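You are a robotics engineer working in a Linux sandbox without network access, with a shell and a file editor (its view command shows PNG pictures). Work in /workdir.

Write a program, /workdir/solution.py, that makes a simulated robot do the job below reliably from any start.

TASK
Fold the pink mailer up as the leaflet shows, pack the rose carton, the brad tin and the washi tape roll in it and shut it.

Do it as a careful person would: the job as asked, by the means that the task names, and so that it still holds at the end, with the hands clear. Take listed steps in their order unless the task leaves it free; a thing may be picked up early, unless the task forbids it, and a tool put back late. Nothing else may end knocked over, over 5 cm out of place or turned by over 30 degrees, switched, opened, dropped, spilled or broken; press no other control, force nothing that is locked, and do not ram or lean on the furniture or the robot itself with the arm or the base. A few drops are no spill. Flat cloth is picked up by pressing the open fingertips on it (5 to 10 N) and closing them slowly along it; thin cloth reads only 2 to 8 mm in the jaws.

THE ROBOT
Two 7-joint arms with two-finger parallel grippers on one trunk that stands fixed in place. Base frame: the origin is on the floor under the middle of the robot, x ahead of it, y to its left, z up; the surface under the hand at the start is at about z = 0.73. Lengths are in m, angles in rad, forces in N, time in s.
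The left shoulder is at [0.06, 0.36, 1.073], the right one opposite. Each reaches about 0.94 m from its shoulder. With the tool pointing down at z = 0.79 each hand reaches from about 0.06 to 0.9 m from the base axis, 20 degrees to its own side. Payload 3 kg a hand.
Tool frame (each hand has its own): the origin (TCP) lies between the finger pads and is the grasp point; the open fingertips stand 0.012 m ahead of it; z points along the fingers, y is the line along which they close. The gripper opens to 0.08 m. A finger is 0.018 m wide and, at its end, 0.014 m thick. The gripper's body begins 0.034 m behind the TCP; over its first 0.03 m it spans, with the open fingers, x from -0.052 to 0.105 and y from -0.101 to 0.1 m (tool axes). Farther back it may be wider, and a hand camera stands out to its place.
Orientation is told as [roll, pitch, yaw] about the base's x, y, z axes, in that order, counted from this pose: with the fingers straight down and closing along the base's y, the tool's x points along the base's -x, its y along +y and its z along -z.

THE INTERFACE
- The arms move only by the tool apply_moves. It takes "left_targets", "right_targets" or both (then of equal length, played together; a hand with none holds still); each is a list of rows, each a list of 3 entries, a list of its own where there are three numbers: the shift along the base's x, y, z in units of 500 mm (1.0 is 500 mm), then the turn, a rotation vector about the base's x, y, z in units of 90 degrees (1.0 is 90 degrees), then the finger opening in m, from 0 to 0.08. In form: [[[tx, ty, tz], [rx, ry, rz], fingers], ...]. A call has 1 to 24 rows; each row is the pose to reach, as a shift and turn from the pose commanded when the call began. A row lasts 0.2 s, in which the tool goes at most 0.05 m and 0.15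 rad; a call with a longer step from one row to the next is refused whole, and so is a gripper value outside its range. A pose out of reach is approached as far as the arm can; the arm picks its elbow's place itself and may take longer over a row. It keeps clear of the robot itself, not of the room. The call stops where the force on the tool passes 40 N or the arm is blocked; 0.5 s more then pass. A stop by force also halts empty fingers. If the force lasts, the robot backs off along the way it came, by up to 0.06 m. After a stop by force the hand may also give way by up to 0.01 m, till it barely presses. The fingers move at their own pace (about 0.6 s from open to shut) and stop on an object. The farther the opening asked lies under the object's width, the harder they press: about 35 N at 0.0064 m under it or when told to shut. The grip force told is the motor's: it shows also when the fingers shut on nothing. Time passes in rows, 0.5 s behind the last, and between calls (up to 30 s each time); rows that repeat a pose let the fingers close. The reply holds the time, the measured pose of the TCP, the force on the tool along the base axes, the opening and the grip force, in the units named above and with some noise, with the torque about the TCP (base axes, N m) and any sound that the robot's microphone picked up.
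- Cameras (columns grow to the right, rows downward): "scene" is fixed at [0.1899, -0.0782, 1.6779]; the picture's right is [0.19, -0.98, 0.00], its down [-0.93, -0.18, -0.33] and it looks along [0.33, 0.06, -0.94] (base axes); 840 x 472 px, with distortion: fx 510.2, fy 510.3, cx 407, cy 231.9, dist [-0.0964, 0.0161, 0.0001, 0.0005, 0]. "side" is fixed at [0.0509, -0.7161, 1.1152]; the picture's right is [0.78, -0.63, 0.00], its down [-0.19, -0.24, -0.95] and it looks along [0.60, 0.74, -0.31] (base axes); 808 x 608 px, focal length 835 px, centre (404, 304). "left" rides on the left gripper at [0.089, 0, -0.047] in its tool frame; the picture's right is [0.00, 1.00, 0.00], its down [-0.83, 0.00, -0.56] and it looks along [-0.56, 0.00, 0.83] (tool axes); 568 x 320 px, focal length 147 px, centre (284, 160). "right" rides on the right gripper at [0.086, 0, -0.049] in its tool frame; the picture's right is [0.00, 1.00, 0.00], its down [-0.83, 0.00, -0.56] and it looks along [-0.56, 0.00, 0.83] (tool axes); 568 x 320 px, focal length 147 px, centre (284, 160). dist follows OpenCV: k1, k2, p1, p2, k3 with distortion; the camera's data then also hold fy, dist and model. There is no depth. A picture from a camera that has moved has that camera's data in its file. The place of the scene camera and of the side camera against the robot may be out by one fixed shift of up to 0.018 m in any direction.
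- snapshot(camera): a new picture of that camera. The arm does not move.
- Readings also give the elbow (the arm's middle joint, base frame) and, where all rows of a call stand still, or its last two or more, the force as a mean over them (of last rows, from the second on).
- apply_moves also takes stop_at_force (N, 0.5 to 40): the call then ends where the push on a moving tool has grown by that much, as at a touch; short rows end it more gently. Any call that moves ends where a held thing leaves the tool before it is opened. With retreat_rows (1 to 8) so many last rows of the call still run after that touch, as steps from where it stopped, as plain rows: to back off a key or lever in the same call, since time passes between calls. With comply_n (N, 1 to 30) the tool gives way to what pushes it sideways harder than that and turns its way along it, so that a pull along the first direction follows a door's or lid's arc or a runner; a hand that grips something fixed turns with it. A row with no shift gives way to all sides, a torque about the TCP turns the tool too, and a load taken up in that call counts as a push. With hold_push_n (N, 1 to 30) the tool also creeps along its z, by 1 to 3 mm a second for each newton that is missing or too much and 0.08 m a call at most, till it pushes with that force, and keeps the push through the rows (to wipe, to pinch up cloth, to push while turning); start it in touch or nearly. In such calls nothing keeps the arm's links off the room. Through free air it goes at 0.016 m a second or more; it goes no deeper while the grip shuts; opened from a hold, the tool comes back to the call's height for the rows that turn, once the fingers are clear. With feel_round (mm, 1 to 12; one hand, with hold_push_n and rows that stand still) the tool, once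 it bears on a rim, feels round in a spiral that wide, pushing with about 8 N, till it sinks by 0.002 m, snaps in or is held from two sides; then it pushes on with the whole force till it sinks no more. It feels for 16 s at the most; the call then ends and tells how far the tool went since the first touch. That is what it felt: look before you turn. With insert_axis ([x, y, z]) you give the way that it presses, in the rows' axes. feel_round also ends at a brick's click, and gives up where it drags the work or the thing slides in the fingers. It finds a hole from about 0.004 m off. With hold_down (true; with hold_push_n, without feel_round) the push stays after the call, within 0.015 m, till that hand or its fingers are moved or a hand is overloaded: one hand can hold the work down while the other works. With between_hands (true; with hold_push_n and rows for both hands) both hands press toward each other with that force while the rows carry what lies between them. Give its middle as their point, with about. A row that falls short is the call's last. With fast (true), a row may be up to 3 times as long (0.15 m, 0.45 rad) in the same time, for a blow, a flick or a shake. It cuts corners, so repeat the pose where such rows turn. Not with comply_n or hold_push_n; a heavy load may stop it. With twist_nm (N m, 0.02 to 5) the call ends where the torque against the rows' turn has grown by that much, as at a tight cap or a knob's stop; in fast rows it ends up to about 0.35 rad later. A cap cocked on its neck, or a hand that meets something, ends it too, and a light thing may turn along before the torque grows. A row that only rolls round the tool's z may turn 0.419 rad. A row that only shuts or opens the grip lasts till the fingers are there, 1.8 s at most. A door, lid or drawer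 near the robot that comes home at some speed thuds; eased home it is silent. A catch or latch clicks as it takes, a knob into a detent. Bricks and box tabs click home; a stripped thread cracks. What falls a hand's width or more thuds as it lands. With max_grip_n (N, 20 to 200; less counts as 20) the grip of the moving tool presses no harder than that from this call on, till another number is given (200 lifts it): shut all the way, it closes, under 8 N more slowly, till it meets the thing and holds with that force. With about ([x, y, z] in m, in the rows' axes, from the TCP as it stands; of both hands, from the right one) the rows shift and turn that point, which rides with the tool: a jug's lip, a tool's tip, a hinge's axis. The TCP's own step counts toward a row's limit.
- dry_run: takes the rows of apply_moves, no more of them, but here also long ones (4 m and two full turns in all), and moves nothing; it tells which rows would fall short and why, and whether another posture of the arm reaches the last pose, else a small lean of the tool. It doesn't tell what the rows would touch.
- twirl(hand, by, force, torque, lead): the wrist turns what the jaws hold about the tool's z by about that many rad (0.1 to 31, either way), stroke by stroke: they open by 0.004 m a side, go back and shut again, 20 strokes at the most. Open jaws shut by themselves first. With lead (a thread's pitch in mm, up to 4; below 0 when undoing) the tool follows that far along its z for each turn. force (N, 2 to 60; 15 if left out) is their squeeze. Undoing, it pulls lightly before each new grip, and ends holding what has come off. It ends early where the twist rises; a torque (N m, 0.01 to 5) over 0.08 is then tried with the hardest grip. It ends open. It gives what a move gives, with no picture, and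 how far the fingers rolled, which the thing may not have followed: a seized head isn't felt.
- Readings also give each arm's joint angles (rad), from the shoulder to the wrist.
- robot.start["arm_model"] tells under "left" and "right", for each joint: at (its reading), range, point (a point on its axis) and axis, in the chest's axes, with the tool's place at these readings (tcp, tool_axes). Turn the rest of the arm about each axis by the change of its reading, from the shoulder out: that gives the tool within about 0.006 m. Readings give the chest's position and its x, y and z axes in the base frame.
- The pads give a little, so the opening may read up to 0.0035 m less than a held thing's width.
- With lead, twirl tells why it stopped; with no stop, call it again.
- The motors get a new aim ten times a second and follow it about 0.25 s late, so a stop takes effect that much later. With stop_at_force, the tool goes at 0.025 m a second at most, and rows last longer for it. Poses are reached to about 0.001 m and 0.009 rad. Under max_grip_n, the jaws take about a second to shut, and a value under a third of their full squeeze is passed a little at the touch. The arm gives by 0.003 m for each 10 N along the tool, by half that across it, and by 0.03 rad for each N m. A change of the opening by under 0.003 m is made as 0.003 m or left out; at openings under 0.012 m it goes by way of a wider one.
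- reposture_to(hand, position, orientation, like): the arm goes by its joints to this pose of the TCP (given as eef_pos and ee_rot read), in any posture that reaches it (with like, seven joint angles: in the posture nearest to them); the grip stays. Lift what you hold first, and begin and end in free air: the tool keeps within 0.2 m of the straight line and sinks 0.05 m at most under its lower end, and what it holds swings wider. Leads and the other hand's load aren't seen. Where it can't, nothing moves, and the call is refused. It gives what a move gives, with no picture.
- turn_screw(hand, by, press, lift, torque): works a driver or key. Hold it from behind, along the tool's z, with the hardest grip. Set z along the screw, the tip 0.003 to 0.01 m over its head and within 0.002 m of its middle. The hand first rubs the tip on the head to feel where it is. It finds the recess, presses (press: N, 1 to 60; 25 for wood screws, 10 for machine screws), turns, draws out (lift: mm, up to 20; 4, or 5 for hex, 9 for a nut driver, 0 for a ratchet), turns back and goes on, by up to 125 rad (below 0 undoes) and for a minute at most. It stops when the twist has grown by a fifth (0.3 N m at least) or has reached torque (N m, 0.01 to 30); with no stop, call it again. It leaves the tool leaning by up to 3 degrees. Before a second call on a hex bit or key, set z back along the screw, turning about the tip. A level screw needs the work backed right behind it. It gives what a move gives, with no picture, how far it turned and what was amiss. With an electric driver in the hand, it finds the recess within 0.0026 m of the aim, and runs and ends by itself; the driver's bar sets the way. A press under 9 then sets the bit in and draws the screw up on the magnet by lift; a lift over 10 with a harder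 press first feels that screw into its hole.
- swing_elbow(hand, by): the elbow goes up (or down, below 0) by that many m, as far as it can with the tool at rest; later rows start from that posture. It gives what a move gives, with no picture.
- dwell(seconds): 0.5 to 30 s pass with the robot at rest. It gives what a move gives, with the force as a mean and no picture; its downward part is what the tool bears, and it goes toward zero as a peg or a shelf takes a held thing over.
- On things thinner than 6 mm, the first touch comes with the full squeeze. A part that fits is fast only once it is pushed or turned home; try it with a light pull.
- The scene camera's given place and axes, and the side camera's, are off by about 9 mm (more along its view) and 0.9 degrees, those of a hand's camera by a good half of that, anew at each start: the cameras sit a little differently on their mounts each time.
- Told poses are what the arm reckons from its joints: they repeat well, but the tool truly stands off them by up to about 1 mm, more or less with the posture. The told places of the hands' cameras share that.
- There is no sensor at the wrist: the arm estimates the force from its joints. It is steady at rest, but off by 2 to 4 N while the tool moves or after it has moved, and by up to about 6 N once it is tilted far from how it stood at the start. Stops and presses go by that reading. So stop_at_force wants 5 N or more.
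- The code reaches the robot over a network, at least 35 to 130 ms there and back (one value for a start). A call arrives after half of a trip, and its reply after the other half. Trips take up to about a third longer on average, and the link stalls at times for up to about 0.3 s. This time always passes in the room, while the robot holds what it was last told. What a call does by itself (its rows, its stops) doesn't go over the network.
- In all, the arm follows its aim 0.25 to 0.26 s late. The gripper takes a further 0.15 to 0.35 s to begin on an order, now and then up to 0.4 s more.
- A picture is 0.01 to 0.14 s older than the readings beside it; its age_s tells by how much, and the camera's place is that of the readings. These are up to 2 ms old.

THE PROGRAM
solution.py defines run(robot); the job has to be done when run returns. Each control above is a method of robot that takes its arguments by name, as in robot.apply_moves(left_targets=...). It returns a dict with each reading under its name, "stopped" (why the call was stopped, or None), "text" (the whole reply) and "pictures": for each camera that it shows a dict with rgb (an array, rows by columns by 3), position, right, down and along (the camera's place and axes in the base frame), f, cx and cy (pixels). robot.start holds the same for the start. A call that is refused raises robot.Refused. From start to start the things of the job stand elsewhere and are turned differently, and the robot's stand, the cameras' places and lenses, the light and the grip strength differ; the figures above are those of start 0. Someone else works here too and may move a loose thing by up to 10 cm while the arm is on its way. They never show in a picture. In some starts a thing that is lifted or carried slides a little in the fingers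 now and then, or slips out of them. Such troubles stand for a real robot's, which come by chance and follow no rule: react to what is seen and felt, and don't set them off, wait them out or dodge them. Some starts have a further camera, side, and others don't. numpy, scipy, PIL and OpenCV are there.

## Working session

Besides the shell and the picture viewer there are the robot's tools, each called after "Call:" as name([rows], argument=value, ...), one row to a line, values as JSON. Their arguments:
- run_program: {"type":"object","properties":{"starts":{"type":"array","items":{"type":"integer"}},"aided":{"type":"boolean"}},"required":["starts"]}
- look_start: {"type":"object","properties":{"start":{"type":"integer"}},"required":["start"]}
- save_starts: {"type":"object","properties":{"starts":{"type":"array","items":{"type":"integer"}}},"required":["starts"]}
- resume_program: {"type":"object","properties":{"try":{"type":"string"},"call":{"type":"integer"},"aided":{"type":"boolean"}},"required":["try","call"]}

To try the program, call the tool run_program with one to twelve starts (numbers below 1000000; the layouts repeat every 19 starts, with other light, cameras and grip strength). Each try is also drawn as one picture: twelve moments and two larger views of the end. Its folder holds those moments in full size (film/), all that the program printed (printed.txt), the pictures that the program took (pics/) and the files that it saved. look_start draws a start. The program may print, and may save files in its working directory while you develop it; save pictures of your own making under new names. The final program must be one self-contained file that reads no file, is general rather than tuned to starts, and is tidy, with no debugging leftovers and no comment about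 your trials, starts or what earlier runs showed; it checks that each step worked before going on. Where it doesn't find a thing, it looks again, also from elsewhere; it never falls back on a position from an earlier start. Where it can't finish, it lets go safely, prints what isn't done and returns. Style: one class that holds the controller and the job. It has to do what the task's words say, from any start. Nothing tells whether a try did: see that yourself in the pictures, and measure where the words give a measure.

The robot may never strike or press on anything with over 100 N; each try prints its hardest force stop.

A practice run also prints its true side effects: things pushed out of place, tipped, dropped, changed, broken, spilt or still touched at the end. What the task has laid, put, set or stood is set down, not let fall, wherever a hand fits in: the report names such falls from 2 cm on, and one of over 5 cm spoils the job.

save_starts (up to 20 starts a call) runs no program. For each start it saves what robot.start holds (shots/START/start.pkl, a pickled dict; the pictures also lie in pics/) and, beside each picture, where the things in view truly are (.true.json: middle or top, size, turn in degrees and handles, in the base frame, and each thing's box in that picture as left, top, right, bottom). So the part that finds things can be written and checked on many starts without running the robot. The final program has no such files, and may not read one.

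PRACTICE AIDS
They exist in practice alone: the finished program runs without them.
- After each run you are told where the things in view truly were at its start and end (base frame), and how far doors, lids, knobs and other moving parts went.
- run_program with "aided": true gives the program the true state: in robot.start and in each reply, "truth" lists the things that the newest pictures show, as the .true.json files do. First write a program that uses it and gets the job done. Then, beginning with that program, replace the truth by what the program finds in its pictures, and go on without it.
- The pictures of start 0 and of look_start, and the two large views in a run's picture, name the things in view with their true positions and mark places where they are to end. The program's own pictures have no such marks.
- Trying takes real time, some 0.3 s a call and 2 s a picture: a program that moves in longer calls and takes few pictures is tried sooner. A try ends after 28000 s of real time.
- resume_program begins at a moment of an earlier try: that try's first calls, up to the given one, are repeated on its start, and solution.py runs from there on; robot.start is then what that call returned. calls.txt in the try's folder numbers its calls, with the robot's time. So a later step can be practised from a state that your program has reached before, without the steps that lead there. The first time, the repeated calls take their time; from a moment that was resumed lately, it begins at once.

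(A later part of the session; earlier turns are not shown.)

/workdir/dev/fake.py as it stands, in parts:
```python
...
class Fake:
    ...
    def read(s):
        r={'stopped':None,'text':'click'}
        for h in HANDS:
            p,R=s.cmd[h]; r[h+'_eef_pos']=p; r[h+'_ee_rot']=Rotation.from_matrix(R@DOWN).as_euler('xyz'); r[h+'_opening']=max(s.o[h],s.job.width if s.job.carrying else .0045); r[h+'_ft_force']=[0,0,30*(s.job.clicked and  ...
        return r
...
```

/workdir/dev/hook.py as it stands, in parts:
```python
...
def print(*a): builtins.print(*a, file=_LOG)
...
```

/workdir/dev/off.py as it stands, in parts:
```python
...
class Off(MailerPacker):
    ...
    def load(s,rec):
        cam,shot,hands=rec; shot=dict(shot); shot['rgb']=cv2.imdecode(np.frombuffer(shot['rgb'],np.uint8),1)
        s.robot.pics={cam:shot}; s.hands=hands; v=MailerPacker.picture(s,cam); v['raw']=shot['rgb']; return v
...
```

```bash
cd /workdir; for s in 19 20 21 23 26 27 30 35 37; do echo "#### $s"; awk '/raise the back wall$/{f=1} /== .*fold the right ears/{f=0} f' runs/066_start$s/log.txt | sed 's/(the readings.*\[/[/; s/; the commanded pose.*\[/ [/' | cut -c1-200 | head -12; done
```

```text
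#### 19
== #79 t=117 raise the back wall
  #86 t=125 raise_back 0.1s q=0.89  [ 485. -181. -180.]  moved [ 0.8  0.  -0. ] err [-1.2 -0.9 -0. ] |  | 
  #112 t=159 raise_back 0.2s q=0.86  [ 485. -181. -180.]  moved [ 1.2 -0.6  0. ] err [-0.4 -2.2 -0. ] |  | 
   #126 force [ 1. 27.] [raise_back:967]
  #137 t=216 raise_back 0.2s q=0.91  [ 483. -185. -178.]  moved [-1.6 -1.8  2. ] err [-0.3  0.  -0.1] | bac 81 lid -41 | 
#### 20
== #99 t=135 raise the back wall
  #106 t=142 raise_back 0.1s q=0.93  [ 520. -116. -180.]  moved [0.6 0.6 0.2] err [-1.6 -1.1 -0.3] |  | 
  #134 t=176 raise_back 0.2s q=0.89  [ 521. -117. -180.]  moved [ 2.6 -2.9  0.3] err [-1.1 -1.8 -0.4] |  | 
   #145 STOP stopped in row 6 (left hand): the force on the tool passed its limit at 40 N [raise_back:963]
raise the back wall: stopped in row 6 (left hand): the force on the tool passed its limit at 40 N (the readings are from after the stop); the commanded pose is now the measured one
   peek trouble #148 [-12.9  37.8   9.4] 2 fro 75.0 bac 47.5 lid 18.2 Lwin -7.5 RFear -9.8 [-1.  2.  5.] [-2. -3.  2.] l z18.8 o80.0 g0 r z114.0 o2.9 g29
  #158 t=221 recover 0.3s q=0.91  [ 514.  -64. -171.]  moved [-5.9 54.8  9.4] err [-1.1 -0.4 -0.4] | fro 75 bac 28 lid 31 LFear -10 RFear -10 | 
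  #165 t=228 raise_back 0.1s q=0.87  [ 514.  -64. -171.]  moved [1.1 0.4 0.4] err [-1.5 -0.7 -0.2] |  | 
  #191 t=277 raise_back 0.2s q=0.94  [ 511.  -70. -169.]  moved [-1.5 -5.3  2.2] err [-1.6  0.3  0. ] | bac 80 lid -40 | 
#### 21
== #139 t=180 raise the back wall
  #146 t=187 raise_back 0.1s q=0.90  [ 455.  -62. -180.]  moved [ 0.   0.5 -0.2] err [-0.8 -1.5  0.2] |  | 
  #171 t=220 raise_back 0.1s q=0.89  [ 456.  -62. -180.]  moved [ 1.8 -0.5 -0.2] err [-1.5 -2.4  0.1] |  | 
  #196 t=278 raise_back 0.2s q=0.88  [ 452.  -66. -178.]  moved [-2.5 -1.6  1.9] err [-0.3 -0.8  0. ] | bac 81 lid -40 | 
#### 23
== #82 t=112 raise the back wall
  #89 t=118 raise_back 0.1s q=0.90  [ 521. -216. -179.]  moved [0.4 0.2 0.6] err [-0.1 -1.1 -0.6] |  | 
  #121 t=156 raise_back 0.2s q=0.93  [ 521. -216. -179.]  moved [ 0.1 -2.9  0.6] err [ 0.4 -2.2 -0.6] |  | 
raise the back wall: the jaws did not close on the card
   peek trouble #133 [-1.4  2.2  0.6] 0 fro 76.4 lid 60.8 LFear -10.4 Lwin 10.9 RFear -10.4 [-3.  6. 19.] [  8. -13.  19.] l z17.1 o79.7 g0 r z89.2 o0.0 g18
  #143 t=193 recover 0.3s q=0.94  [ 502. -192. -174.]  moved [-19.4  26.2   5.6] err [ 0.7 -0.8 -0.5] | fro 76 bac 3 lid 33 LFear -10 RFear -10 | 
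  #150 t=200 raise_back 0.1s q=0.89  [ 502. -192. -174.]  moved [-0.7  0.8  0.5] err [ 0.8 -1.3 -0.6] |  | 
raise the back wall: the jaws did not close on the card
   peek trouble #170 [-0.8  1.3 -0.4] 0 fro 76.2 lid 63.8 LFear -10.4 Lwin 9.5 RFear -10.4 [-4.  7. 20.] [ 10. -12.  20.] l z17.3 o79.7 g0 r z89.2 o0.0 g20
  #180 t=248 recover 0.3s q=0.95  [ 479. -168. -169.]  moved [-23.8  25.3   5.6] err [ 0.2 -0.1  0.1] | fro 76 bac 4 lid 34 LFear -10 RFear -10 | 
  #187 t=256 raise_back 0.1s q=0.85  [ 479. -168. -169.]  moved [-0.2  0.1 -0.1] err [ 0.6 -0.3  0.1] |  | 
   #202 force [22. 27.] [raise_back:962 pinch:784]
#### 26
== #99 t=141 raise the back wall
  #106 t=148 raise_back 0.1s q=0.88  [ 485. -130. -180.]  moved [-0.3 -0.3 -0.3] err [-0.7 -0.4  0.2] |  | 
  #135 t=184 raise_back 0.2s q=0.90  [ 485. -131. -180.]  moved [ 0.8 -3.6 -0.2] err [ 0.3 -1.1  0.2] |  | 
  #160 t=241 raise_back 1.2s q=0.66  [ 473.  -97. -174.]  moved [-12.3  35.1   5.8] err [ 1.1 -1.4  0.6] | bac 26 lid 32 | fro 76-5 bac 26+36 lid 32-63 LBear 1-14 RBear 0-15
#### 27
== #146 t=194 raise the back wall
  #153 t=201 raise_back 0.1s q=0.86  [ 486. -132. -179.]  moved [1.1 0.4 0.6] err [-1.  -1.  -0.7] |  | 
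  #183 t=237 raise_back 0.2s q=0.89  [ 486. -132. -180.]  moved [ 1.1 -2.  -0.3] err [-1.2 -2.4  0.4] |  | 
   #194 STOP stopped in row 12 (right hand): the held thing left the tool [raise_back:963]
  #209 t=293 raise_back 1.2s q=0.57  [ 438. -132. -165.]  moved [-46.8   2.4  14.6] err [-0.  -2.3 -0.2] | bac 25 lid 58 | fro 73-5 bac 25+46 lid 58-94 LBear 1-15 Lwin 11-11 RBear 0-14
#### 30
== #81 t=116 raise the back wall
  #88 t=124 raise_back 0.1s q=0.86  [ 485. -140. -179.]  moved [0.  0.1 0.5] err [ 0.2 -1.3 -0.6] |  | 
  #116 t=159 raise_back 0.2s q=0.89  [ 486. -140. -179.]  moved [ 0.8 -1.2  0.6] err [-0.6 -2.9 -0.5] |  | 
  #141 t=215 raise_back 0.2s q=0.88  [ 482. -146. -177.]  moved [-3.4 -3.1  2.5] err [-0.7 -1.   0.2] | bac 81 lid -42 | 
#### 35
== #95 t=132 raise the back wall
  #102 t=139 raise_back 0.1s q=0.93  [ 485.  -61. -180.]  moved [ 0.3 -0.7  0.1] err [-0.7 -0.6 -0.2] |  | 
  #128 t=171 raise_back 0.2s q=0.79  [ 485.  -61. -180.]  moved [ 0.7 -1.9  0.2] err [-0.2 -2.9 -0.4] |  | fro 76-4
   #142 force [ 2. 26.] [raise_back:967]
  #153 t=228 raise_back 0.2s q=0.88  [ 479.  -68. -177.]  moved [-5.8 -4.1  3.4] err [0.1 0.5 0.1] | bac 81 lid -40 | lid -40-6
#### 37
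== #135 t=174 raise the back wall
  #142 t=181 raise_back 0.1s q=0.91  [ 487. -155. -178.]  moved [ 0.7  0.7 -0.2] err [-1.  -1.2  0.2] |  | 
  #171 t=216 raise_back 0.2s q=0.93  [ 487. -155. -178.]  moved [ 1.1 -0.8 -0.2] err [-0.5 -1.9  0.3] |  | 
  #196 t=272 raise_back 0.2s q=0.93  [ 483. -160. -175.]  moved [-3.5 -3.1  2.7] err [-0.4 -0.3 -0.4] | bac 81 lid -40 | 
```

```bash
cd /workdir; ls runs/066_start23 runs/066_start23/film | head -80; ls runs/066_start23/pics | wc -l; cat runs/066_start23/calls.txt | sed -n 120,150p | cut -c1-220
```

```text
runs/066_start23:
calls.txt
film
film.png
find_0018.pkl
log.txt
look_0026.pkl
look_0037.pkl
look_0044.pkl
look_0082.pkl
look_0089.pkl
look_0121.pkl
look_0143.pkl
look_0150.pkl
look_0180.pkl
look_0187.pkl
look_0215.pkl
look_0222.pkl
look_0251.pkl
look_0258.pkl
look_0288.pkl
pics
printed.txt
solution.py
state_0018_turn_the_blank.pkl
state_0037_raise_the_front_wall.pkl
state_0082_raise_the_back_wall.pkl

runs/066_start23/film:
00_0s.png
01_26s.png
02_48s.png
03_76s.png
04_118s.png
05_156s.png
06_179s.png
07_235s.png
08_289s.png
09_360s.png
10_390s.png
11_429s.png
148
120 155.7 s snapshot
121 155.9 s snapshot
122 157.5 s apply_moves
123 159.7 s apply_moves
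124 164.2 s apply_moves
125 168.8 s apply_moves
126 170.5 s apply_moves
127 173.7 s reposture_to
128 175.0 s apply_moves
129 176.8 s apply_moves
130 179.4 s apply_moves
131 179.4 s snapshot
132 179.5 s snapshot
133 179.6 s snapshot
134 182.4 s apply_moves
135 185.0 s apply_moves
136 186.1 s apply_moves
137 187.5 s reposture_to
138 188.3 s apply_moves
139 191.8 s reposture_to
140 193.1 s apply_moves
141 193.1 s snapshot
142 193.2 s snapshot
143 193.5 s snapshot
144 196.4 s reposture_to
145 197.7 s apply_moves
146 199.1 s reposture_to
147 199.8 s apply_moves
148 199.9 s snapshot
149 199.9 s snapshot
150 200.1 s snapshot
```

```bash
cd /workdir; cat > /tmp/a.py <<'E'
import glob,pickle,numpy as np
np.set_printoptions(precision=1,suppress=True)
for d in sorted(glob.glob('runs/06[256]_start*')):
    L=[(f,pickle.load(open(f,'rb'))) for f in sorted(glob.glob(d+'/look_*.pkl'))]
    L=[(f,r) for f,r in L if r['caller']=='raise_back']
    if len(L)<2: continue
    a,b=L[0][1],L[1][1]
    if b['loose']!=('lid',): continue
    t=b['truth']
    log=open(d+'/log.txt').read()
    seg=log.split('raise the back wall\n')[1].split('== #')[0]
    ok='raise the back wall:' not in seg and 'STOP' not in seg
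    print(d[5:],'ok ' if ok else 'BAD','err0',a['after'][0]-a['truth']['box'],'meet',(b['before'][0]-a['after'][0])[1].round(1),'err1',b['after'][0]-t['box'],{k:round(b['after'][1][k],1) for k in ('back','lid','tuck')},{k:t['folds'].get(k) for k in ('back','lid','tuck')})
E
python3 /tmp/a.py
```

```text
065_start10 BAD err0 [ 0.2 -2.   0. ] meet 3.0 err1 [-0.4 -2.2  0.1] {'back': np.float64(0.1), 'lid': np.float64(12.9), 'tuck': np.float64(0.5)} {'back': -0.0, 'lid': None, 'tuck': None}
065_start11 BAD err0 [-1.2 -2.  -0.3] meet 3.5 err1 [-0.7 -2.8 -0.1] {'back': np.float64(0.4), 'lid': np.float64(13.8), 'tuck': np.float64(0.3)} {'back': -0.0, 'lid': None, 'tuck': None}
065_start14 ok  err0 [-0.6 -1.4 -0.3] meet 3.5 err1 [-0.2 -2.  -0.1] {'back': np.float64(0.1), 'lid': np.float64(13.1), 'tuck': np.float64(0.3)} {'back': -0.0, 'lid': None, 'tuck': None}
065_start16 ok  err0 [-1.7 -0.7  0.4] meet 2.0 err1 [-1.  -1.7  0.4] {'back': np.float64(0.6), 'lid': np.float64(11.8), 'tuck': np.float64(0.4)} {'back': -0.0, 'lid': None, 'tuck': None}
065_start17 ok  err0 [ 0.3 -0.8  0.4] meet 2.0 err1 [-0.7 -3.4  0.1] {'back': np.float64(0.8), 'lid': np.float64(13.9), 'tuck': np.float64(-0.1)} {'back': -0.0, 'lid': None, 'tuck': None}
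065_start6 ok  err0 [-0.  -0.3 -0.3] meet 2.0 err1 [ 0.3 -0.8 -0.5] {'back': np.float64(0.0), 'lid': np.float64(12.8), 'tuck': np.float64(0.2)} {'back': -0.0, 'lid': None, 'tuck': None}
065_start7 ok  err0 [-1.6 -1.5  0. ] meet 3.0 err1 [-1.3 -1.3  0.1] {'back': np.float64(0.2), 'lid': np.float64(12.7), 'tuck': np.float64(0.3)} {'back': -0.0, 'lid': None, 'tuck': None}
065_start8 BAD err0 [ 1.  -0.6 -0. ] meet 3.0 err1 [ 0.5 -0.6 -0.2] {'back': np.float64(0.1), 'lid': np.float64(12.9), 'tuck': np.float64(0.0)} {'back': -0.0, 'lid': None, 'tuck': None}
065_start9 ok  err0 [ 0.4 -0.9 -0.3] meet 0.5 err1 [ 0.3 -1.  -0.4] {'back': np.float64(0.3), 'lid': np.float64(13.2), 'tuck': np.float64(0.3)} {'back': -0.0, 'lid': None, 'tuck': None}
066_start19 ok  err0 [-1.2 -0.9 -0. ] meet 1.5 err1 [-0.4 -2.2 -0. ] {'back': np.float64(0.4), 'lid': np.float64(13.1), 'tuck': np.float64(0.0)} {'back': -0.0, 'lid': None, 'tuck': None}
066_start20 BAD err0 [-1.6 -1.1 -0.3] meet 3.0 err1 [-1.1 -1.8 -0.4] {'back': np.float64(0.7), 'lid': np.float64(13.3), 'tuck': np.float64(0.2)} {'back': -0.0, 'lid': None, 'tuck': None}
066_start21 ok  err0 [-0.8 -1.5  0.2] meet 2.0 err1 [-1.5 -2.4  0.1] {'back': np.float64(0.3), 'lid': np.float64(13.3), 'tuck': np.float64(0.5)} {'back': -0.0, 'lid': None, 'tuck': None}
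066_start23 BAD err0 [-0.1 -1.1 -0.6] meet 4.0 err1 [ 0.4 -2.2 -0.6] {'back': np.float64(0.3), 'lid': np.float64(13.4), 'tuck': np.float64(0.1)} {'back': -0.0, 'lid': None, 'tuck': None}
066_start26 ok  err0 [-0.7 -0.4  0.2] meet 3.0 err1 [ 0.3 -1.1  0.2] {'back': np.float64(0.4), 'lid': np.float64(13.2), 'tuck': np.float64(0.5)} {'back': -0.0, 'lid': None, 'tuck': None}
066_start27 BAD err0 [-1.  -1.  -0.7] meet 3.0 err1 [-1.2 -2.4  0.4] {'back': np.float64(0.5), 'lid': np.float64(13.1), 'tuck': np.float64(0.6)} {'back': -0.0, 'lid': None, 'tuck': None}
066_start30 ok  err0 [ 0.2 -1.3 -0.6] meet 2.5 err1 [-0.6 -2.9 -0.5] {'back': np.float64(0.4), 'lid': np.float64(13.5), 'tuck': np.float64(0.2)} {'back': -0.0, 'lid': None, 'tuck': None}
066_start35 ok  err0 [-0.7 -0.6 -0.2] meet 2.5 err1 [-0.2 -2.9 -0.4] {'back': np.float64(0.3), 'lid': np.float64(14.6), 'tuck': np.float64(-0.1)} {'back': -0.0, 'lid': None, 'tuck': None}
066_start37 ok  err0 [-1.  -1.2  0.2] meet 2.0 err1 [-0.5 -1.9  0.3] {'back': np.float64(-0.3), 'lid': np.float64(13.0), 'tuck': np.float64(0.5)} {'back': -0.0, 'lid': None, 'tuck': None}
```

View /workdir/runs/066_start23/film.png

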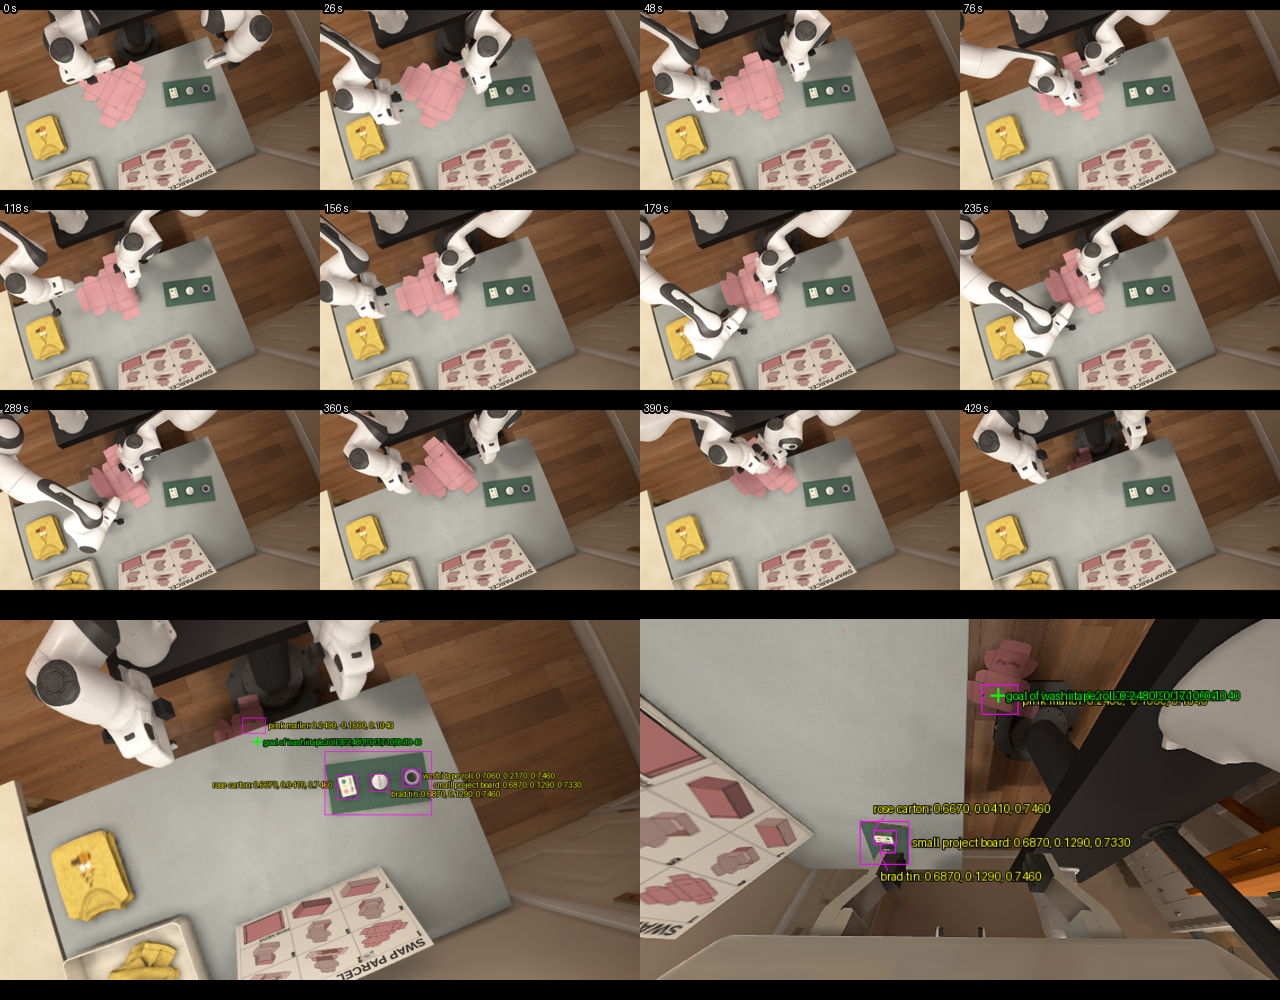

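```bash
cd /workdir; for s in 20 37; do echo "#### $s"; awk '/== .*roll the right wall in/{f=1} /== .*roll the left wall/{f=0} f' runs/066_start$s/log.txt | sed 's/(the readings.*\[/[/; s/; the commanded pose.*\[/ [/' | grep -v 'move_holder\|swing_to\|left the tool' | cut -c1-250 | head -48; done
```

```text
#### 20
== #304 t=445 roll the right wall in
  #309 t=447 carry 0.1s q=0.89  [500. -61. -92.]  moved [-0.6  1.1 -1. ] err [ 0.3 -0.9  0.8] |  | 
   peek roll_side_in:1100 #315 [-0.3  1.9 -0.8] 0 fro 86.1 LFear 86.8 LBear 83.0 Lout 40.9 RFear 93.6 RBear 103.9 Rout 90.7 Rtop 69.8 Rinn 20.5 [-3. -1. 11.] [ 0. -4.  5.] l z44.5 o3.4 g29 r z52.0 o52.6 g1
   peek roll_side_in:1101 #319 [-0.3  1.9 -0.8] 0 fro 86.1 bac 71.8 LFear 86.8 LBear 83.0 Lout 40.9 RFear 89.8 RBear 103.4 Rout 90.3 Rtop 70.6 Rinn 18.1 [-2.  0. 11.] [ 1. -1.  3.] l z44.5 o3.4 g29 r z51.8 o57.7 g1
  #326 t=464 square_walls 0.1s q=0.72  [500. -59. -90.]  moved [-0.3  2.9  1.2] err [ 0.5 -0.8  0.9] | fro 81 bac 72 | RFear 89+6 RBear 100-5
   #327 pin_down:755 l z67.5 o77.0 g0 [-2  2  7] r z51.8 o57.7 g1 [ 2 -3  2]
   #328 creep:264 l z67.2 o76.9 g0 [-3  2 10] r z51.8 o57.7 g0 [ 2 -3  2]
   #329 creep:264 l z67.1 o76.9 g0 [-3  2 10] r z51.8 o57.7 g1 [ 2 -3  2]
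   #330 creep:264 l z67.0 o76.8 g0 [-4  2 12] r z51.8 o57.7 g0 [ 2 -3  2]
   #331 creep:264 l z66.8 o76.7 g0 [-4  3 15] r z51.9 o57.7 g0 [ 2 -3  2]
   #332 creep:264 l z66.7 o76.6 g0 [-5  4 18] r z51.9 o57.7 g0 [ 2 -3  2]
   #333 creep:264 l z66.7 o76.6 g0 [-4  2 19] r z51.9 o57.7 g1 [ 2 -3  2]
   #334 creep:264 l z66.7 o76.6 g0 [-4  2 22] r z51.9 o57.7 g0 [ 2 -3  2]
   #335 square_walls:1046 l z61.3 o40.8 g4 [-2  2 17] r z51.7 o57.6 g0 [ 1 -3  1]
   peek square_walls:1046 #338 [-0.5  0.8 -0.9] 0 fro 92.8 LFear 88.8 LBear 87.8 Lout 40.2 RFear 89.4 RBear 89.4 Rout 89.2 Rtop 73.1 Rinn 16.4 [-2.  2. 17.] [ 1. -3.  1.] l z61.3 o40.8 g4 r z51.7 o57.6 g0
   #339 square_walls:1047 l z62.6 o47.3 g0 [-2  0 16] r z51.7 o57.7 g1 [ 1 -2  1]
   #339 force [16.  3.] [roll_side_in:1105 square_walls:1047]
   peek roll_side_in:1107 #344 [-0.5 -0.2 -0.9] 0 fro 89.6 LFear 86.2 LBear 85.2 Lout 40.2 RFear 89.5 RBear 89.5 Rout 89.8 Rtop 70.3 Rinn 108.1 [-2.  0. 16.] [ 2.  3. -0.] l z62.4 o47.3 g0 r z30.0 o10.3 g4
   #345 seat:1088 l z62.5 o47.3 g0 [-2  0 16] r z29.7 o10.3 g4 [0 1 5]
   #346 seat:1088 l z62.4 o47.4 g0 [-2  0 16] r z28.0 o10.4 g4 [1 0 6]
   #347 seat:1088 l z62.4 o47.3 g0 [-2  0 16] r z26.3 o10.6 g6 [2 1 7]
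   #348 seat:1088 l z62.4 o47.3 g0 [-2  0 16] r z24.0 o10.6 g5 [2 1 6]
   #349 seat:1088 l z62.4 o47.3 g0 [-2  0 16] r z24.0 o10.6 g5 [ 1  0 11]
   #350 seat:1088 l z62.4 o47.4 g0 [-2  0 16] r z23.9 o10.6 g5 [ 0  0 13]
   #351 seat:1088 l z62.4 o47.4 g0 [-2  0 16] r z23.9 o10.6 g5 [-1 -1 16]
   #352 seat:1088 l z62.4 o47.3 g0 [-2  0 16] r z23.8 o10.6 g5 [ 0 -2 19]
   #353 seat:1088 l z62.4 o47.3 g0 [-1  0 15] r z23.8 o10.6 g5 [-2 -3 21]
   #354 seat:1089 l z62.4 o47.3 g0 [-2  0 16] r z23.9 o10.6 g5 [ 2 -1 11]
   peek spread_walls:1057 #359 [-0.5 -0.2 -0.9] 0 fro 81.7 LFear 84.0 LBear 83.1 Lout 36.3 RFear 89.5 RBear 89.5 Rout 89.8 Rtop 70.3 Rinn 108.2 [-3.  8. 10.] [ 2. -3. 11.] l z51.5 o55.8 g0 r z23.8 o10.6 g5
   peek spread_walls:1058 #363 [-0.5 -0.2 -0.9] 0 fro 81.7 LFear 84.0 LBear 79.1 Lout 36.9 RFear 89.5 RBear 89.5 Rout 89.8 Rtop 70.3 Rinn 108.2 [-1.  1.  4.] [ 2. -2. 10.] l z51.5 o74.8 g0 r z23.8 o10.6 g5
   #364 seat:1088 l z51.4 o74.8 g0 [-1  2  4] r z23.8 o10.6 g5 [ 1 -1 14]
   #365 seat:1088 l z51.4 o74.8 g0 [0 2 4] r z23.8 o10.6 g5 [ 0 -2 16]
   #366 seat:1088 l z51.5 o74.8 g0 [0 1 4] r z23.7 o10.6 g5 [-1 -2 18]
   #367 seat:1088 l z51.5 o74.8 g0 [0 1 4] r z23.7 o10.6 g4 [-2 -2 21]
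   #368 seat:1089 l z51.4 o74.8 g0 [-1  1  4] r z23.8 o10.6 g5 [ 1 -1 12]
roll the right wall in: the tab did not click home
   peek trouble #378 [ 0.5 -3.2 -0.9] 0 fro 81.7 bac 81.7 lid -48.0 LFear 84.0 RFear 89.4 RBear 89.4 Rout 89.6 Rtop 73.2 Rinn 105.7 [-2. -0.  2.] [ 2. -1. -1.] l z200.2 o79.8 g0 r z85.1 o55.4 g0
  #388 t=529 recover 0.4s q=0.92  [501. -63. -90.]  moved [ 0.5 -3.2 -0.9] err [-0.3 -0.1  0.6] | LBear 75 Lwin -2 Lout 37 Ltop 1 Linn 1 RFear 89 RBear 89 Rwin -0 Rout 90 Rtop 73 Rinn 106 | RFear 89+5 RBear 89+5 Rtop 73-15 Rinn 106-44
  #393 t=533 hold_front 0.1s q=0.82  [501. -63. -90.]  moved [ 0.3  0.1 -0.6] err [-0.4 -0.8  0.7] | fro 82 | Rout 90+4 Rtop 73-11
  #400 t=540 carry 0.1s q=0.78  [501. -64. -91.]  moved [ 0.4 -0.2 -1.7] err [ 0.3  1.  -0.3] |  | RFear 89+5 Rtop 75-13 Rinn 104-42
  #407 t=546 square_walls 0.1s q=0.86  [501. -63. -89.]  moved [-0.3  0.   2.3] err [-0.4 -0.3 -0.1] | fro 82 bac 82 | Rtop 75-12
   #408 pin_down:755 l z66.4 o65.8 g0 [0 1 7] r z199.4 o80.0 g0 [ 2 -2  1]
   #409 creep:264 l z66.2 o65.8 g0 [-1  1 10] r z199.4 o80.0 g0 [ 2 -2  1]
   #410 creep:264 l z66.1 o65.6 g0 [-1  2 12] r z199.4 o80.0 g0 [ 2 -2  1]
   #411 creep:264 l z66.1 o65.4 g0 [-2  2 15] r z199.5 o80.0 g0 [ 2 -2  1]
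   #412 creep:264 l z66.1 o65.4 g0 [-2  2 15] r z199.5 o80.0 g0 [ 2 -2  1]
   #413 creep:264 l z66.0 o65.2 g0 [-2  2 17] r z199.5 o80.0 g0 [ 2 -2  1]
   #414 creep:264 l z65.9 o65.0 g0 [-2  3 20] r z199.5 o80.0 g0 [ 2 -2  1]
#### 37
== #309 t=440 roll the right wall in
  #314 t=442 carry 0.1s q=0.82  [ 489. -140.  -92.]  moved [-0.2  1.5 -0.4] err [ 0.2 -1.   0.3] |  | Rtop 1-8
   peek roll_side_in:1100 #320 [ 0.8 -0.  -0.3] 0 fro 86.0 LFear 87.5 LBear 82.7 Lout 41.1 RFear 93.6 RBear 103.6 Rout 90.7 Rtop 70.6 Rinn 19.5 [-2.  1.  8.] [-1. -1.  5.] l z44.3 o3.2 g32 r z52.4 o52.2 g0
   peek roll_side_in:1101 #324 [ 0.8 -0.  -0.3] 0 fro 86.1 bac 72.7 LFear 87.5 LBear 82.7 Lout 41.2 RFear 90.5 RBear 103.3 Rout 90.5 Rtop 70.5 Rinn 16.8 [-0.  1.  9.] [-0. -0.  3.] l z44.2 o3.2 g32 r z52.4 o57.4 g0
  #331 t=458 square_walls 0.1s q=0.80  [ 489. -139.  -90.]  moved [-0.2  2.   1.7] err [ 0.8 -0.7 -0. ] | fro 80 bac 73 | RFear 90+5 RBear 100-5 Rtop 72-4
   #332 pin_down:755 l z67.4 o76.8 g0 [-2  2  5] r z52.4 o57.6 g0 [0 0 2]
   #333 creep:264 l z67.3 o76.8 g0 [-3  2  6] r z52.5 o57.6 g0 [0 0 2]
   #334 creep:264 l z67.1 o76.8 g0 [-3  2  7] r z52.5 o57.6 g0 [0 0 2]
   #335 creep:264 l z66.8 o76.8 g0 [-4  1 10] r z52.5 o57.6 g1 [1 0 2]
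   #336 creep:264 l z66.6 o76.6 g0 [-5  3 13] r z52.6 o57.6 g0 [1 0 2]
   #337 creep:264 l z66.5 o76.4 g0 [-5  3 15] r z52.6 o57.6 g0 [1 0 2]
   #338 creep:264 l z66.5 o76.6 g0 [-5  3 15] r z52.6 o57.6 g1 [1 0 2]
   #339 creep:264 l z66.5 o76.6 g0 [-4  3 17] r z52.6 o57.6 g0 [1 0 3]
   #340 creep:264 l z66.5 o76.4 g0 [-4  4 20] r z52.6 o57.6 g0 [1 0 3]
   #341 creep:264 l z66.4 o76.4 g0 [-4  4 22] r z52.7 o57.6 g0 [1 0 3]
   #342 square_walls:1046 l z60.7 o40.8 g5 [-3  0 21] r z52.4 o57.6 g0 [0 0 2]
   peek square_walls:1046 #345 [ 0.2  0.7 -1. ] 0 fro 92.8 LFear 90.6 LBear 87.8 Lout 38.8 RFear 89.4 RBear 89.4 Rout 88.9 Rtop 74.3 Rinn 14.1 [-3.  0. 21.] [0. 0. 2.] l z60.7 o40.8 g5 r z52.4 o57.6 g0
   #346 square_walls:1047 l z62.0 o46.4 g0 [ 0  0 16] r z52.4 o57.6 g0 [0 0 2]
   #346 force [16.  2.] [roll_side_in:1105 square_walls:1047]
   peek roll_side_in:1107 #351 [ 0.2  0.7 -1. ] 0 fro 89.9 LFear 87.9 LBear 83.7 Lout 38.8 RFear 89.5 RBear 89.5 Rout 89.7 Rtop 70.6 Rinn 107.0 [-0.  2. 16.] [1. 4. 4.] l z61.8 o46.4 g0 r z31.6 o10.8 g6
   #352 seat:1088 l z61.9 o46.4 g0 [ 0  2 16] r z31.3 o10.8 g5 [0 6 8]
   #353 seat:1088 l z61.8 o46.4 g0 [ 0  2 16] r z29.6 o10.8 g6 [-1  5  9]
   #354 seat:1088 l z61.8 o46.4 g0 [ 0  2 16] r z27.5 o11.0 g6 [-1  5  9]
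   #355 seat:1088 l z61.8 o46.4 g0 [ 0  2 16] r z26.2 o11.0 g6 [1 6 9]
   #356 seat:1088 l z61.8 o46.4 g0 [ 0  2 15] r z24.4 o11.0 g7 [ 2  4 10]
   #357 seat:1088 l z61.9 o46.4 g0 [ 0  2 16] r z23.9 o10.8 g6 [ 0  3 15]
   #358 seat:1088 l z61.9 o46.4 g0 [ 0  2 16] r z23.8 o10.8 g6 [ 0  2 16]
   #359 seat:1088 l z61.9 o46.4 g0 [ 0  2 16] r z23.8 o10.8 g6 [-1  2 20]
   #360 seat:1088 l z61.9 o46.4 g0 [ 0  2 15] r z23.8 o10.8 g6 [-2  2 23]
   #361 seat:1089 l z61.8 o46.4 g0 [ 0  2 16] r z23.8 o10.8 g6 [ 2  3 12]
   peek spread_walls:1057 #366 [-0.8 -1.3  0. ] 0 fro 81.7 LFear 84.3 LBear 82.8 Lout 34.6 RFear 89.5 RBear 89.4 Rout 89.7 Rtop 70.5 Rinn 107.3 [-1.  8.  9.] [ 1. -2. 12.] l z50.5 o55.8 g0 r z23.8 o10.8 g6
   peek spread_walls:1058 #370 [-0.8 -1.3  0. ] 0 fro 81.6 LFear 76.4 LBear 74.4 Lout 35.1 RFear 89.6 RBear 89.6 Rout 89.7 Rtop 70.6 Rinn 107.3 [-1.  4.  3.] [ 0. -2. 11.] l z51.0 o74.8 g0 r z23.8 o10.8 g5
   #371 seat:1088 l z51.0 o74.8 g0 [-1  4  3] r z23.7 o10.8 g6 [-1 -2 16]
   #372 seat:1088 l z51.0 o74.8 g0 [-1  4  3] r z23.7 o10.8 g6 [-2 -2 18]
   #373 seat:1088 l z51.0 o74.8 g0 [-1  3  3] r z23.7 o10.8 g6 [-2 -3 20]
   #374 seat:1088 l z51.0 o74.8 g0 [-1  3  3] r z23.7 o10.8 g6 [-3 -2 25]
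   #375 seat:1089 l z51.0 o74.8 g0 [-1  4  3] r z23.7 o10.8 g6 [-1 -2 12]
roll the right wall in: the tab did not click home
   peek trouble #385 [-0.8 -3.3  0. ] 0 fro 81.6 bac 81.6 lid -48.1 RFear 89.4 RBear 89.4 Rout 89.6 Rtop 70.2 Rinn 107.3 [-1.  2.  2.] [ 0. -0.  1.] l z199.7 o79.8 g0 r z85.0 o54.8 g0
  #395 t=522 recover 0.4s q=0.88  [ 489. -143.  -90.]  moved [-0.8 -3.3  0. ] err [-0.1 -0.1  0. ] | LFear 76 LBear 73 Lwin -2 Ltop 1 Linn 1 RFear 89 RBear 89 Rwin 0 Rout 90 Rtop 70 Rinn 107 | LFear 76+9 LBear 73+10 RFear 89-13 RBear 89-13 Rtop 70-12
  #400 t=526 hold_front 0.1s q=0.81  [ 489. -143.  -90.]  moved [ 0.1  0.1 -0. ] err [ 0.  -0.4  0.2] | fro 82 | LFear 76+9 Rout 90+4 Rtop 70-8
  #407 t=532 carry 0.1s q=0.82  [ 489. -144.  -91.]  moved [-0.  -0.6 -1.2] err [-0.2 -0.7 -0.3] |  | LFear 78+7 RFear 89-11 Rtop 70-8 Rinn 107-45
  #414 t=539 square_walls 0.1s q=0.85  [ 488. -143.  -90.]  moved [-0.8  1.7  1.3] err [-0.1 -0.6  0.5] | fro 81 bac 82 | Rtop 70-7
   #415 pin_down:755 l z66.3 o67.8 g0 [-1  3  7] r z200.2 o79.8 g0 [1 0 2]
   #416 creep:264 l z66.2 o67.8 g0 [-1  4 10] r z200.2 o79.8 g0 [1 0 2]
   #417 creep:264 l z66.1 o67.6 g0 [-2  4 12] r z200.2 o79.8 g0 [1 0 2]
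   #418 creep:264 l z66.1 o67.6 g0 [-2  4 12] r z200.2 o79.8 g0 [1 0 2]
   #419 creep:264 l z66.0 o67.4 g0 [-2  4 15] r z200.3 o79.8 g0 [1 0 2]
```

```bash
cd /workdir; for s in 30 35 19; do echo "#### $s"; awk '/== .*roll the right wall in/{f=1} /== .*roll the left wall/{f=0} f' runs/066_start$s/log.txt | sed 's/(the readings.*\[/[/; s/; the commanded pose.*\[/ [/' | grep -v 'move_holder\|swing_to\|left the tool\|^   #[0-9]* \(seat\|lift\|let_up\)' | cut -c1-250 | head -34; done
```

```text
#### 30
== #254 t=387 roll the right wall in
  #259 t=389 carry 0.1s q=0.78  [ 496. -170.  -92.]  moved [ 0.6  1.6 -0.5] err [-0.7 -2.1  0.6] |  | Rout 42+6
   peek roll_side_in:1100 #265 [0.7 2.1 0.4] 0 fro 86.0 LFear 87.1 LBear 82.5 Lout 41.0 RFear 96.6 RBear 104.8 Rout 90.8 Rtop 70.0 Rinn 20.4 [ 1. -4.  7.] [ 1. -2.  4.] l z45.2 o3.4 g26 r z52.1 o52.5 g0
   peek roll_side_in:1101 #269 [0.7 2.1 0.4] 0 fro 86.0 bac 72.1 LFear 87.1 LBear 82.5 Lout 40.9 RFear 89.8 RBear 103.0 Rout 90.3 Rtop 70.1 Rinn 18.0 [ 1. -3.  8.] [2. 1. 2.] l z45.2 o3.4 g26 r z52.0 o57.8 g1
  #276 t=406 square_walls 0.1s q=0.75  [ 496. -168.  -90.]  moved [0.7 4.1 1.4] err [ 0.9 -2.5  0.4] | fro 80 bac 72 | RFear 91+4 RBear 100-5
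   #277 pin_down:755 l z68.2 o76.2 g0 [0 0 3] r z52.0 o57.5 g0 [1 0 2]
   #278 creep:264 l z68.1 o76.2 g0 [0 1 5] r z52.0 o57.5 g1 [1 0 2]
   #279 creep:264 l z67.9 o76.0 g0 [-1  2  7] r z52.1 o57.5 g0 [2 0 2]
   #280 creep:264 l z67.8 o76.2 g0 [0 1 9] r z52.1 o57.5 g1 [2 0 2]
   #281 creep:264 l z67.7 o75.8 g0 [-1  4 11] r z52.2 o57.8 g1 [2 0 2]
   #282 creep:264 l z67.4 o76.0 g0 [ 0  2 13] r z52.2 o57.5 g0 [2 0 2]
   #283 creep:264 l z67.4 o75.8 g0 [ 0  2 15] r z52.2 o57.5 g0 [2 0 2]
   #284 creep:264 l z67.4 o75.6 g0 [ 0  3 17] r z52.2 o57.5 g0 [2 0 2]
   #285 creep:264 l z67.3 o75.6 g0 [-1  3 20] r z52.2 o57.5 g1 [2 0 2]
   #286 square_walls:1046 l z62.1 o41.8 g5 [-3  0 15] r z52.0 o57.5 g0 [1 0 1]
   peek square_walls:1046 #289 [-0.9  2.5 -0.4] 0 fro 92.8 LFear 90.1 LBear 87.7 Lout 40.0 RFear 89.4 RBear 89.4 Rout 89.1 Rtop 73.6 Rinn 15.3 [-3. -0. 15.] [1. 0. 1.] l z62.1 o41.8 g5 r z52.0 o57.5 g0
   #290 square_walls:1047 l z63.1 o47.9 g0 [-3  1 15] r z52.0 o57.5 g0 [1 0 1]
   #290 force [15.  2.] [roll_side_in:1105 square_walls:1047]
   #292 STOP stopped in row 2 (left hand): the force on the tool passed its limit at 40 N [roll_side_in:1107]
roll the right wall in: stopped in row 2 (left hand): the force on the tool passed its limit at 40 N (the readings are from after the stop); the commanded pose is now the measured one
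   peek trouble #295 [-0.9  0.5 -0.4] 0 fro 90.1 LFear 86.9 LBear 83.7 Lout 40.0 RFear 89.4 RBear 89.3 Rout 88.8 Rtop 98.2 Rinn 59.5 [1. 0. 3.] [0. 0. 0.] l z64.2 o48.5 g0 r z31.1 o24.6 g1
  #305 t=442 recover 0.4s q=0.90  [ 490. -169.  -88.]  moved [-6.9  1.5  1.6] err [ 0.7 -0.8  0.2] | LBear 83 Lwin -1 Lout 40 Ltop 1 Linn 1 RFear 88 RBear 82 Rwin -0 Rout 50 Rtop 55 Rinn 29 | RFear 88+7 RBear 82+11 Rtop 55+9 Rinn 29-10
  #310 t=446 hold_front 0.1s q=0.85  [ 490. -169.  -88.]  moved [-0.7  0.8 -0.2] err [-0.6 -1.8  0.3] | fro 77 | Rtop 55+8 Rinn 29-11
  #318 t=453 carry 0.1s q=0.79  [ 495. -169.  -92.]  moved [ 0.  1. -2.] err [-0.3 -1.6  0.3] |  | RFear 88+7 RBear 82+11 Rinn 29-11
   #321 STOP stopped in row 17 (right hand): the force on the tool passed its limit at 50 N [roll_side_in:1100]
roll the right wall in: stopped in row 17 (right hand): the force on the tool passed its limit at 50 N (the readings are from after the stop); the commanded pose is now the measured one
   peek trouble #324 [3.3 5.6 0.7] 0 fro 86.0 LFear 84.4 LBear 82.6 Lout 39.6 RFear 87.7 RBear 81.1 Rout 51.0 Rtop 71.1 Rinn 25.1 [ 0.  2. -3.] [ 1. -1.  2.] l z44.3 o3.4 g26 r z71.9 o52.3 g0
  #334 t=474 recover 0.4s q=0.88  [ 497. -164.  -91.]  moved [2.3 6.6 0.7] err [-0.1 -0.7 -0.6] | LFear 84 LBear 82 Lwin -1 Lout 40 Ltop 1 Linn 1 RBear 81 Rwin -0 Rout 50 Rtop 55 Rinn 26 | RBear 81+13 Rtop 55+6 Rinn 26-6
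  #339 t=478 hold_front 0.1s q=0.81  [ 497. -164.  -91.]  moved [0.1 0.7 0.6] err [-0.8 -2.2 -0.3] | fro 77 | Rtop 55+5 Rinn 26-6
  #346 t=484 carry 0.1s q=0.78  [ 496. -166.  -93.]  moved [-0.2  0.2 -1.7] err [ 0.  -2.3  0.2] |  | RFear 88+7 RBear 81+13 Rinn 26-7
   #349 STOP stopped in row 17 (right hand): the force on the tool passed its limit at 60 N [roll_side_in:1100]
roll the right wall in: stopped in row 17 (right hand): the force on the tool passed its limit at 60 N (the readings are from after the stop); the commanded pose is now the measured one
   peek trouble #352 [4.  6.3 0.8] 0 fro 85.6 LFear 84.4 LBear 82.5 Lout 39.3 RFear 87.7 RBear 78.5 Rout 50.8 Rtop 84.2 Rinn 22.2 [ 2.  3. -0.] [ 0. -4.  3.] l z44.2 o3.4 g26 r z71.6 o51.9 g0
  #362 t=506 recover 0.4s q=0.86  [ 499. -162.  -92.]  moved [3.  6.3 0.8] err [-0.4 -0.8 -0.3] | LFear 84 LBear 82 Lwin -1 Lout 39 Ltop 1 Linn 1 RBear 78 Rwin -0 Rout 41 Rtop 56 Rinn 22 | RBear 78+14
#### 35
== #263 t=397 roll the right wall in
  #269 t=400 carry 0.1s q=0.74  [494. -57. -91.]  moved [-1.  3. -1.] err [ 0.6 -3.3  0.8] |  | Ltop 1+6
   peek roll_side_in:1100 #275 [-0.6  3.3 -0.8] 0 fro 86.5 LFear 86.1 LBear 82.9 Lout 41.0 RFear 91.9 RBear 104.2 Rout 90.6 Rtop 71.2 Rinn 18.2 [-0. -0.  8.] [ 1. -1.  3.] l z44.5 o3.4 g23 r z52.5 o52.2 g0
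   peek roll_side_in:1101 #279 [-0.6  3.3 -0.8] 0 fro 86.6 bac 73.0 LFear 86.1 LBear 82.9 Lout 41.0 RFear 89.7 RBear 103.2 Rout 90.2 Rtop 71.7 Rinn 15.8 [ 0. -0.  8.] [3. 1. 2.] l z44.5 o3.4 g23 r z52.2 o57.6 g0
  #286 t=417 square_walls 0.1s q=0.71  [494. -55. -89.]  moved [-0.6  5.3  1.2] err [ 1.1 -1.9  0.6] | fro 81 bac 73 | RFear 90+5 RBear 100-5 Rtop 73-4 Rinn 16+5
   #287 pin_down:755 l z67.7 o73.8 g0 [0 0 5] r z52.3 o57.6 g0 [2 1 2]
   #288 creep:264 l z67.5 o73.6 g0 [0 0 8] r z52.3 o57.6 g0 [3 1 2]
   #289 creep:264 l z67.4 o73.6 g0 [ 1  0 10] r z52.3 o57.6 g1 [2 0 2]
   #290 creep:264 l z67.4 o75.2 g0 [-1  2 12] r z52.3 o57.6 g1 [3 1 3]
   #291 creep:264 l z67.4 o75.2 g0 [-2  2 15] r z52.2 o57.6 g1 [3 1 3]
   #292 creep:264 l z67.4 o75.2 g0 [-2  2 17] r z52.2 o57.6 g0 [3 1 3]
   #293 creep:264 l z67.4 o75.2 g0 [-2  2 17] r z52.2 o57.6 g0 [4 1 3]
   #294 creep:264 l z67.3 o75.0 g0 [ 0  1 21] r z52.2 o57.6 g0 [3 1 3]
   #295 square_walls:1046 l z61.8 o41.6 g6 [-2  1 16] r z51.9 o57.4 g0 [2 1 2]
   peek square_walls:1046 #298 [-1.1  1.9 -0.6] 0 fro 92.8 LFear 87.7 LBear 87.7 Lout 37.5 RFear 89.4 RBear 89.4 Rout 88.7 Rtop 75.1 Rinn 13.8 [-2.  1. 16.] [2. 1. 2.] l z61.8 o41.6 g6 r z51.9 o57.4 g0
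   #299 square_walls:1047 l z63.2 o47.6 g0 [ 0 -2 17] r z51.9 o57.6 g1 [2 1 2]
   #299 force [17.  3.] [roll_side_in:1105 square_walls:1047]
   peek roll_side_in:1107 #306 [-1.1  1.9 -0.6] 0 fro 90.2 LFear 85.9 LBear 85.4 Lout 37.5 RFear 89.5 RBear 89.5 Rout 89.8 Rtop 70.4 Rinn 107.9 [ 1. -2. 16.] [0. 5. 3.] l z63.0 o47.6 g0 r z30.9 o10.2 g5
   peek spread_walls:1057 #322 [-1.1  0.9  0.4] 0 fro 90.1 bac 81.7 LFear 84.8 LBear 83.1 Lout 34.1 RFear 89.5 RBear 89.5 Rout 89.8 Rtop 70.4 Rinn 108.1 [-0. -0.  2.] [-2.  3. 14.] l z49.1 o55.6 g0 r z24.0 o10.4 g5
   peek spread_walls:1058 #326 [-1.1  0.9  0.4] 0 fro 81.7 bac 81.7 LFear 84.8 LBear 83.1 Lout 34.0 RFear 89.4 RBear 89.4 Rout 89.8 Rtop 70.4 Rinn 108.1 [ 1. -1.  1.] [-1.  3. 14.] l z48.8 o75.2 g0 r z24.0 o10.4 g5
roll the right wall in: the tab did not click home
   peek trouble #340 [-2.1 -4.1  0.4] 0 fro 76.5 bac 80.5 lid -49.5 LFear 77.7 RFear 83.5 RBear 82.7 Rout 51.5 Rtop 53.1 Rinn 61.7 [ 0. -2. -1.] [1. 1. 0.] l z200.0 o80.0 g0 r z85.7 o54.6 g0
  #350 t=483 recover 0.4s q=0.84  [493. -61. -88.]  moved [-2.1 -4.1  0.4] err [0.5 0.1 0.1] | LBear 80 Lwin -2 Lout 33 Ltop 0 Linn 0 RFear 84 RBear 83 Rwin -0 Rout 52 Rtop 53 Rinn 62 | RFear 84+12 RBear 83+13 Rout 52-6
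  #355 t=487 hold_front 0.2s q=0.75  [493. -61. -88.]  moved [-0.5 -0.1 -0.1] err [-0.  -0.9  0. ] | fro 76 | 
  #362 t=494 carry 0.1s q=0.75  [493. -62. -90.]  moved [ 0.  -0.1 -2. ] err [-0.6 -1.6  0.1] |  | RFear 84+12 RBear 83+13
  #369 t=501 square_walls 0.1s q=0.82  [493. -60. -88.]  moved [0.6 3.6 1.9] err [ 0.  -0.9 -0.1] | fro 76 bac 78 | 
   #370 pin_down:755 l z67.7 o73.8 g0 [1 1 5] r z200.3 o79.6 g0 [1 0 0]
   #371 creep:264 l z67.6 o73.6 g0 [1 1 8] r z200.3 o79.6 g0 [1 0 0]
   #372 creep:264 l z67.5 o73.6 g0 [ 2  2 11] r z200.3 o79.6 g0 [1 0 0]
   #373 creep:264 l z67.4 o73.6 g0 [ 1  2 14] r z200.4 o79.6 g0 [1 0 0]
   #374 creep:264 l z67.4 o73.2 g0 [ 1  3 16] r z200.4 o79.6 g0 [1 0 0]
   #375 creep:264 l z67.4 o73.2 g0 [ 1  3 18] r z200.4 o79.6 g0 [1 0 0]
   #376 creep:264 l z67.1 o73.2 g0 [ 1  3 21] r z200.4 o79.6 g0 [1 0 0]
   #377 square_walls:1046 l z62.1 o42.0 g6 [ 0  0 15] r z200.4 o79.6 g0 [1 0 0]
#### 19
== #250 t=392 roll the right wall in
  #256 t=396 carry 0.1s q=0.74  [ 494. -188.  -91.]  moved [-1.  2. -1.] err [ 0.2 -1.1  0.3] |  | 
   peek roll_side_in:1100 #262 [-0.2  2.1 -0.3] 0 fro 86.1 LFear 86.9 LBear 82.1 Lout 40.9 RFear 94.1 RBear 104.4 Rout 90.7 Rtop 70.1 Rinn 22.1 [-2.  0.  6.] [-0. -2.  4.] l z43.4 o3.2 g42 r z51.7 o51.8 g0
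   peek roll_side_in:1101 #266 [-0.2  1.1 -0.3] 0 fro 86.1 bac 72.6 LFear 86.9 LBear 82.1 Lout 41.0 RFear 89.5 RBear 102.6 Rout 90.0 Rtop 71.2 Rinn 18.6 [-1. -1.  5.] [-1.  2.  2.] l z43.4 o3.2 g42 r z51.5 o57.3 g0
  #273 t=414 square_walls 0.1s q=0.76  [ 494. -185.  -89.]  moved [-0.2  4.1  1.7] err [ 1.6 -1.8  0.3] | fro 80 bac 72 | RFear 89+6
   #274 pin_down:755 l z67.9 o78.4 g0 [-1  0  4] r z51.5 o57.3 g0 [-1  2  2]
   #275 creep:264 l z67.7 o78.1 g0 [-2  0  6] r z51.5 o57.3 g1 [-1  2  2]
   #276 creep:264 l z67.7 o78.1 g0 [-2  0  8] r z51.6 o57.3 g1 [-1  2  2]
   #277 creep:264 l z67.6 o78.1 g0 [-2 -1 10] r z51.6 o57.3 g0 [-1  2  3]
   #278 creep:264 l z67.6 o78.1 g0 [-2  0 11] r z51.6 o57.3 g1 [-1  2  2]
   #279 creep:264 l z67.5 o77.8 g0 [-2  2 13] r z51.6 o57.3 g0 [-1  2  3]
   #280 creep:264 l z67.5 o78.1 g0 [-3  0 15] r z51.6 o57.3 g0 [-1  2  3]
   #281 creep:264 l z67.4 o77.8 g0 [-2  2 17] r z51.6 o57.3 g0 [-1  2  3]
   #282 creep:264 l z67.4 o77.8 g0 [-2  2 19] r z51.7 o57.3 g1 [-1  2  3]
   #283 square_walls:1046 l z61.9 o39.4 g4 [-4  1 15] r z51.4 o57.0 g0 [-1  2  2]
   peek square_walls:1046 #286 [ 0.4  0.8 -1.3] 0 fro 92.8 LFear 89.3 LBear 87.8 Lout 39.2 RFear 89.4 RBear 89.4 Rout 88.3 Rtop 75.1 Rinn 16.0 [-4.  1. 15.] [-1.  2.  2.] l z61.9 o39.4 g4 r z51.4 o57.0 g0
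   #287 square_walls:1047 l z62.5 o44.8 g0 [-2  0 18] r z51.4 o57.0 g0 [-1  2  2]
   #287 force [18.  3.] [roll_side_in:1105 square_walls:1047]
   peek roll_side_in:1107 #294 [ 0.4  0.8 -1.3] 0 fro 91.2 LFear 88.3 LBear 85.8 Lout 39.1 RFear 89.5 RBear 89.5 Rout 89.7 Rtop 77.3 Rinn 103.0 [-1.  1. 16.] [0. 1. 1.] l z62.7 o44.8 g0 r z29.8 o9.6 g3
   #295 heard: click
  #317 t=470 roll_side_in 0.2s q=0.90  [ 496. -187.  -90.]  moved [ 0.4 -0.2 -1.3] err [-0.5  1.5 -0.4] |  | 
```

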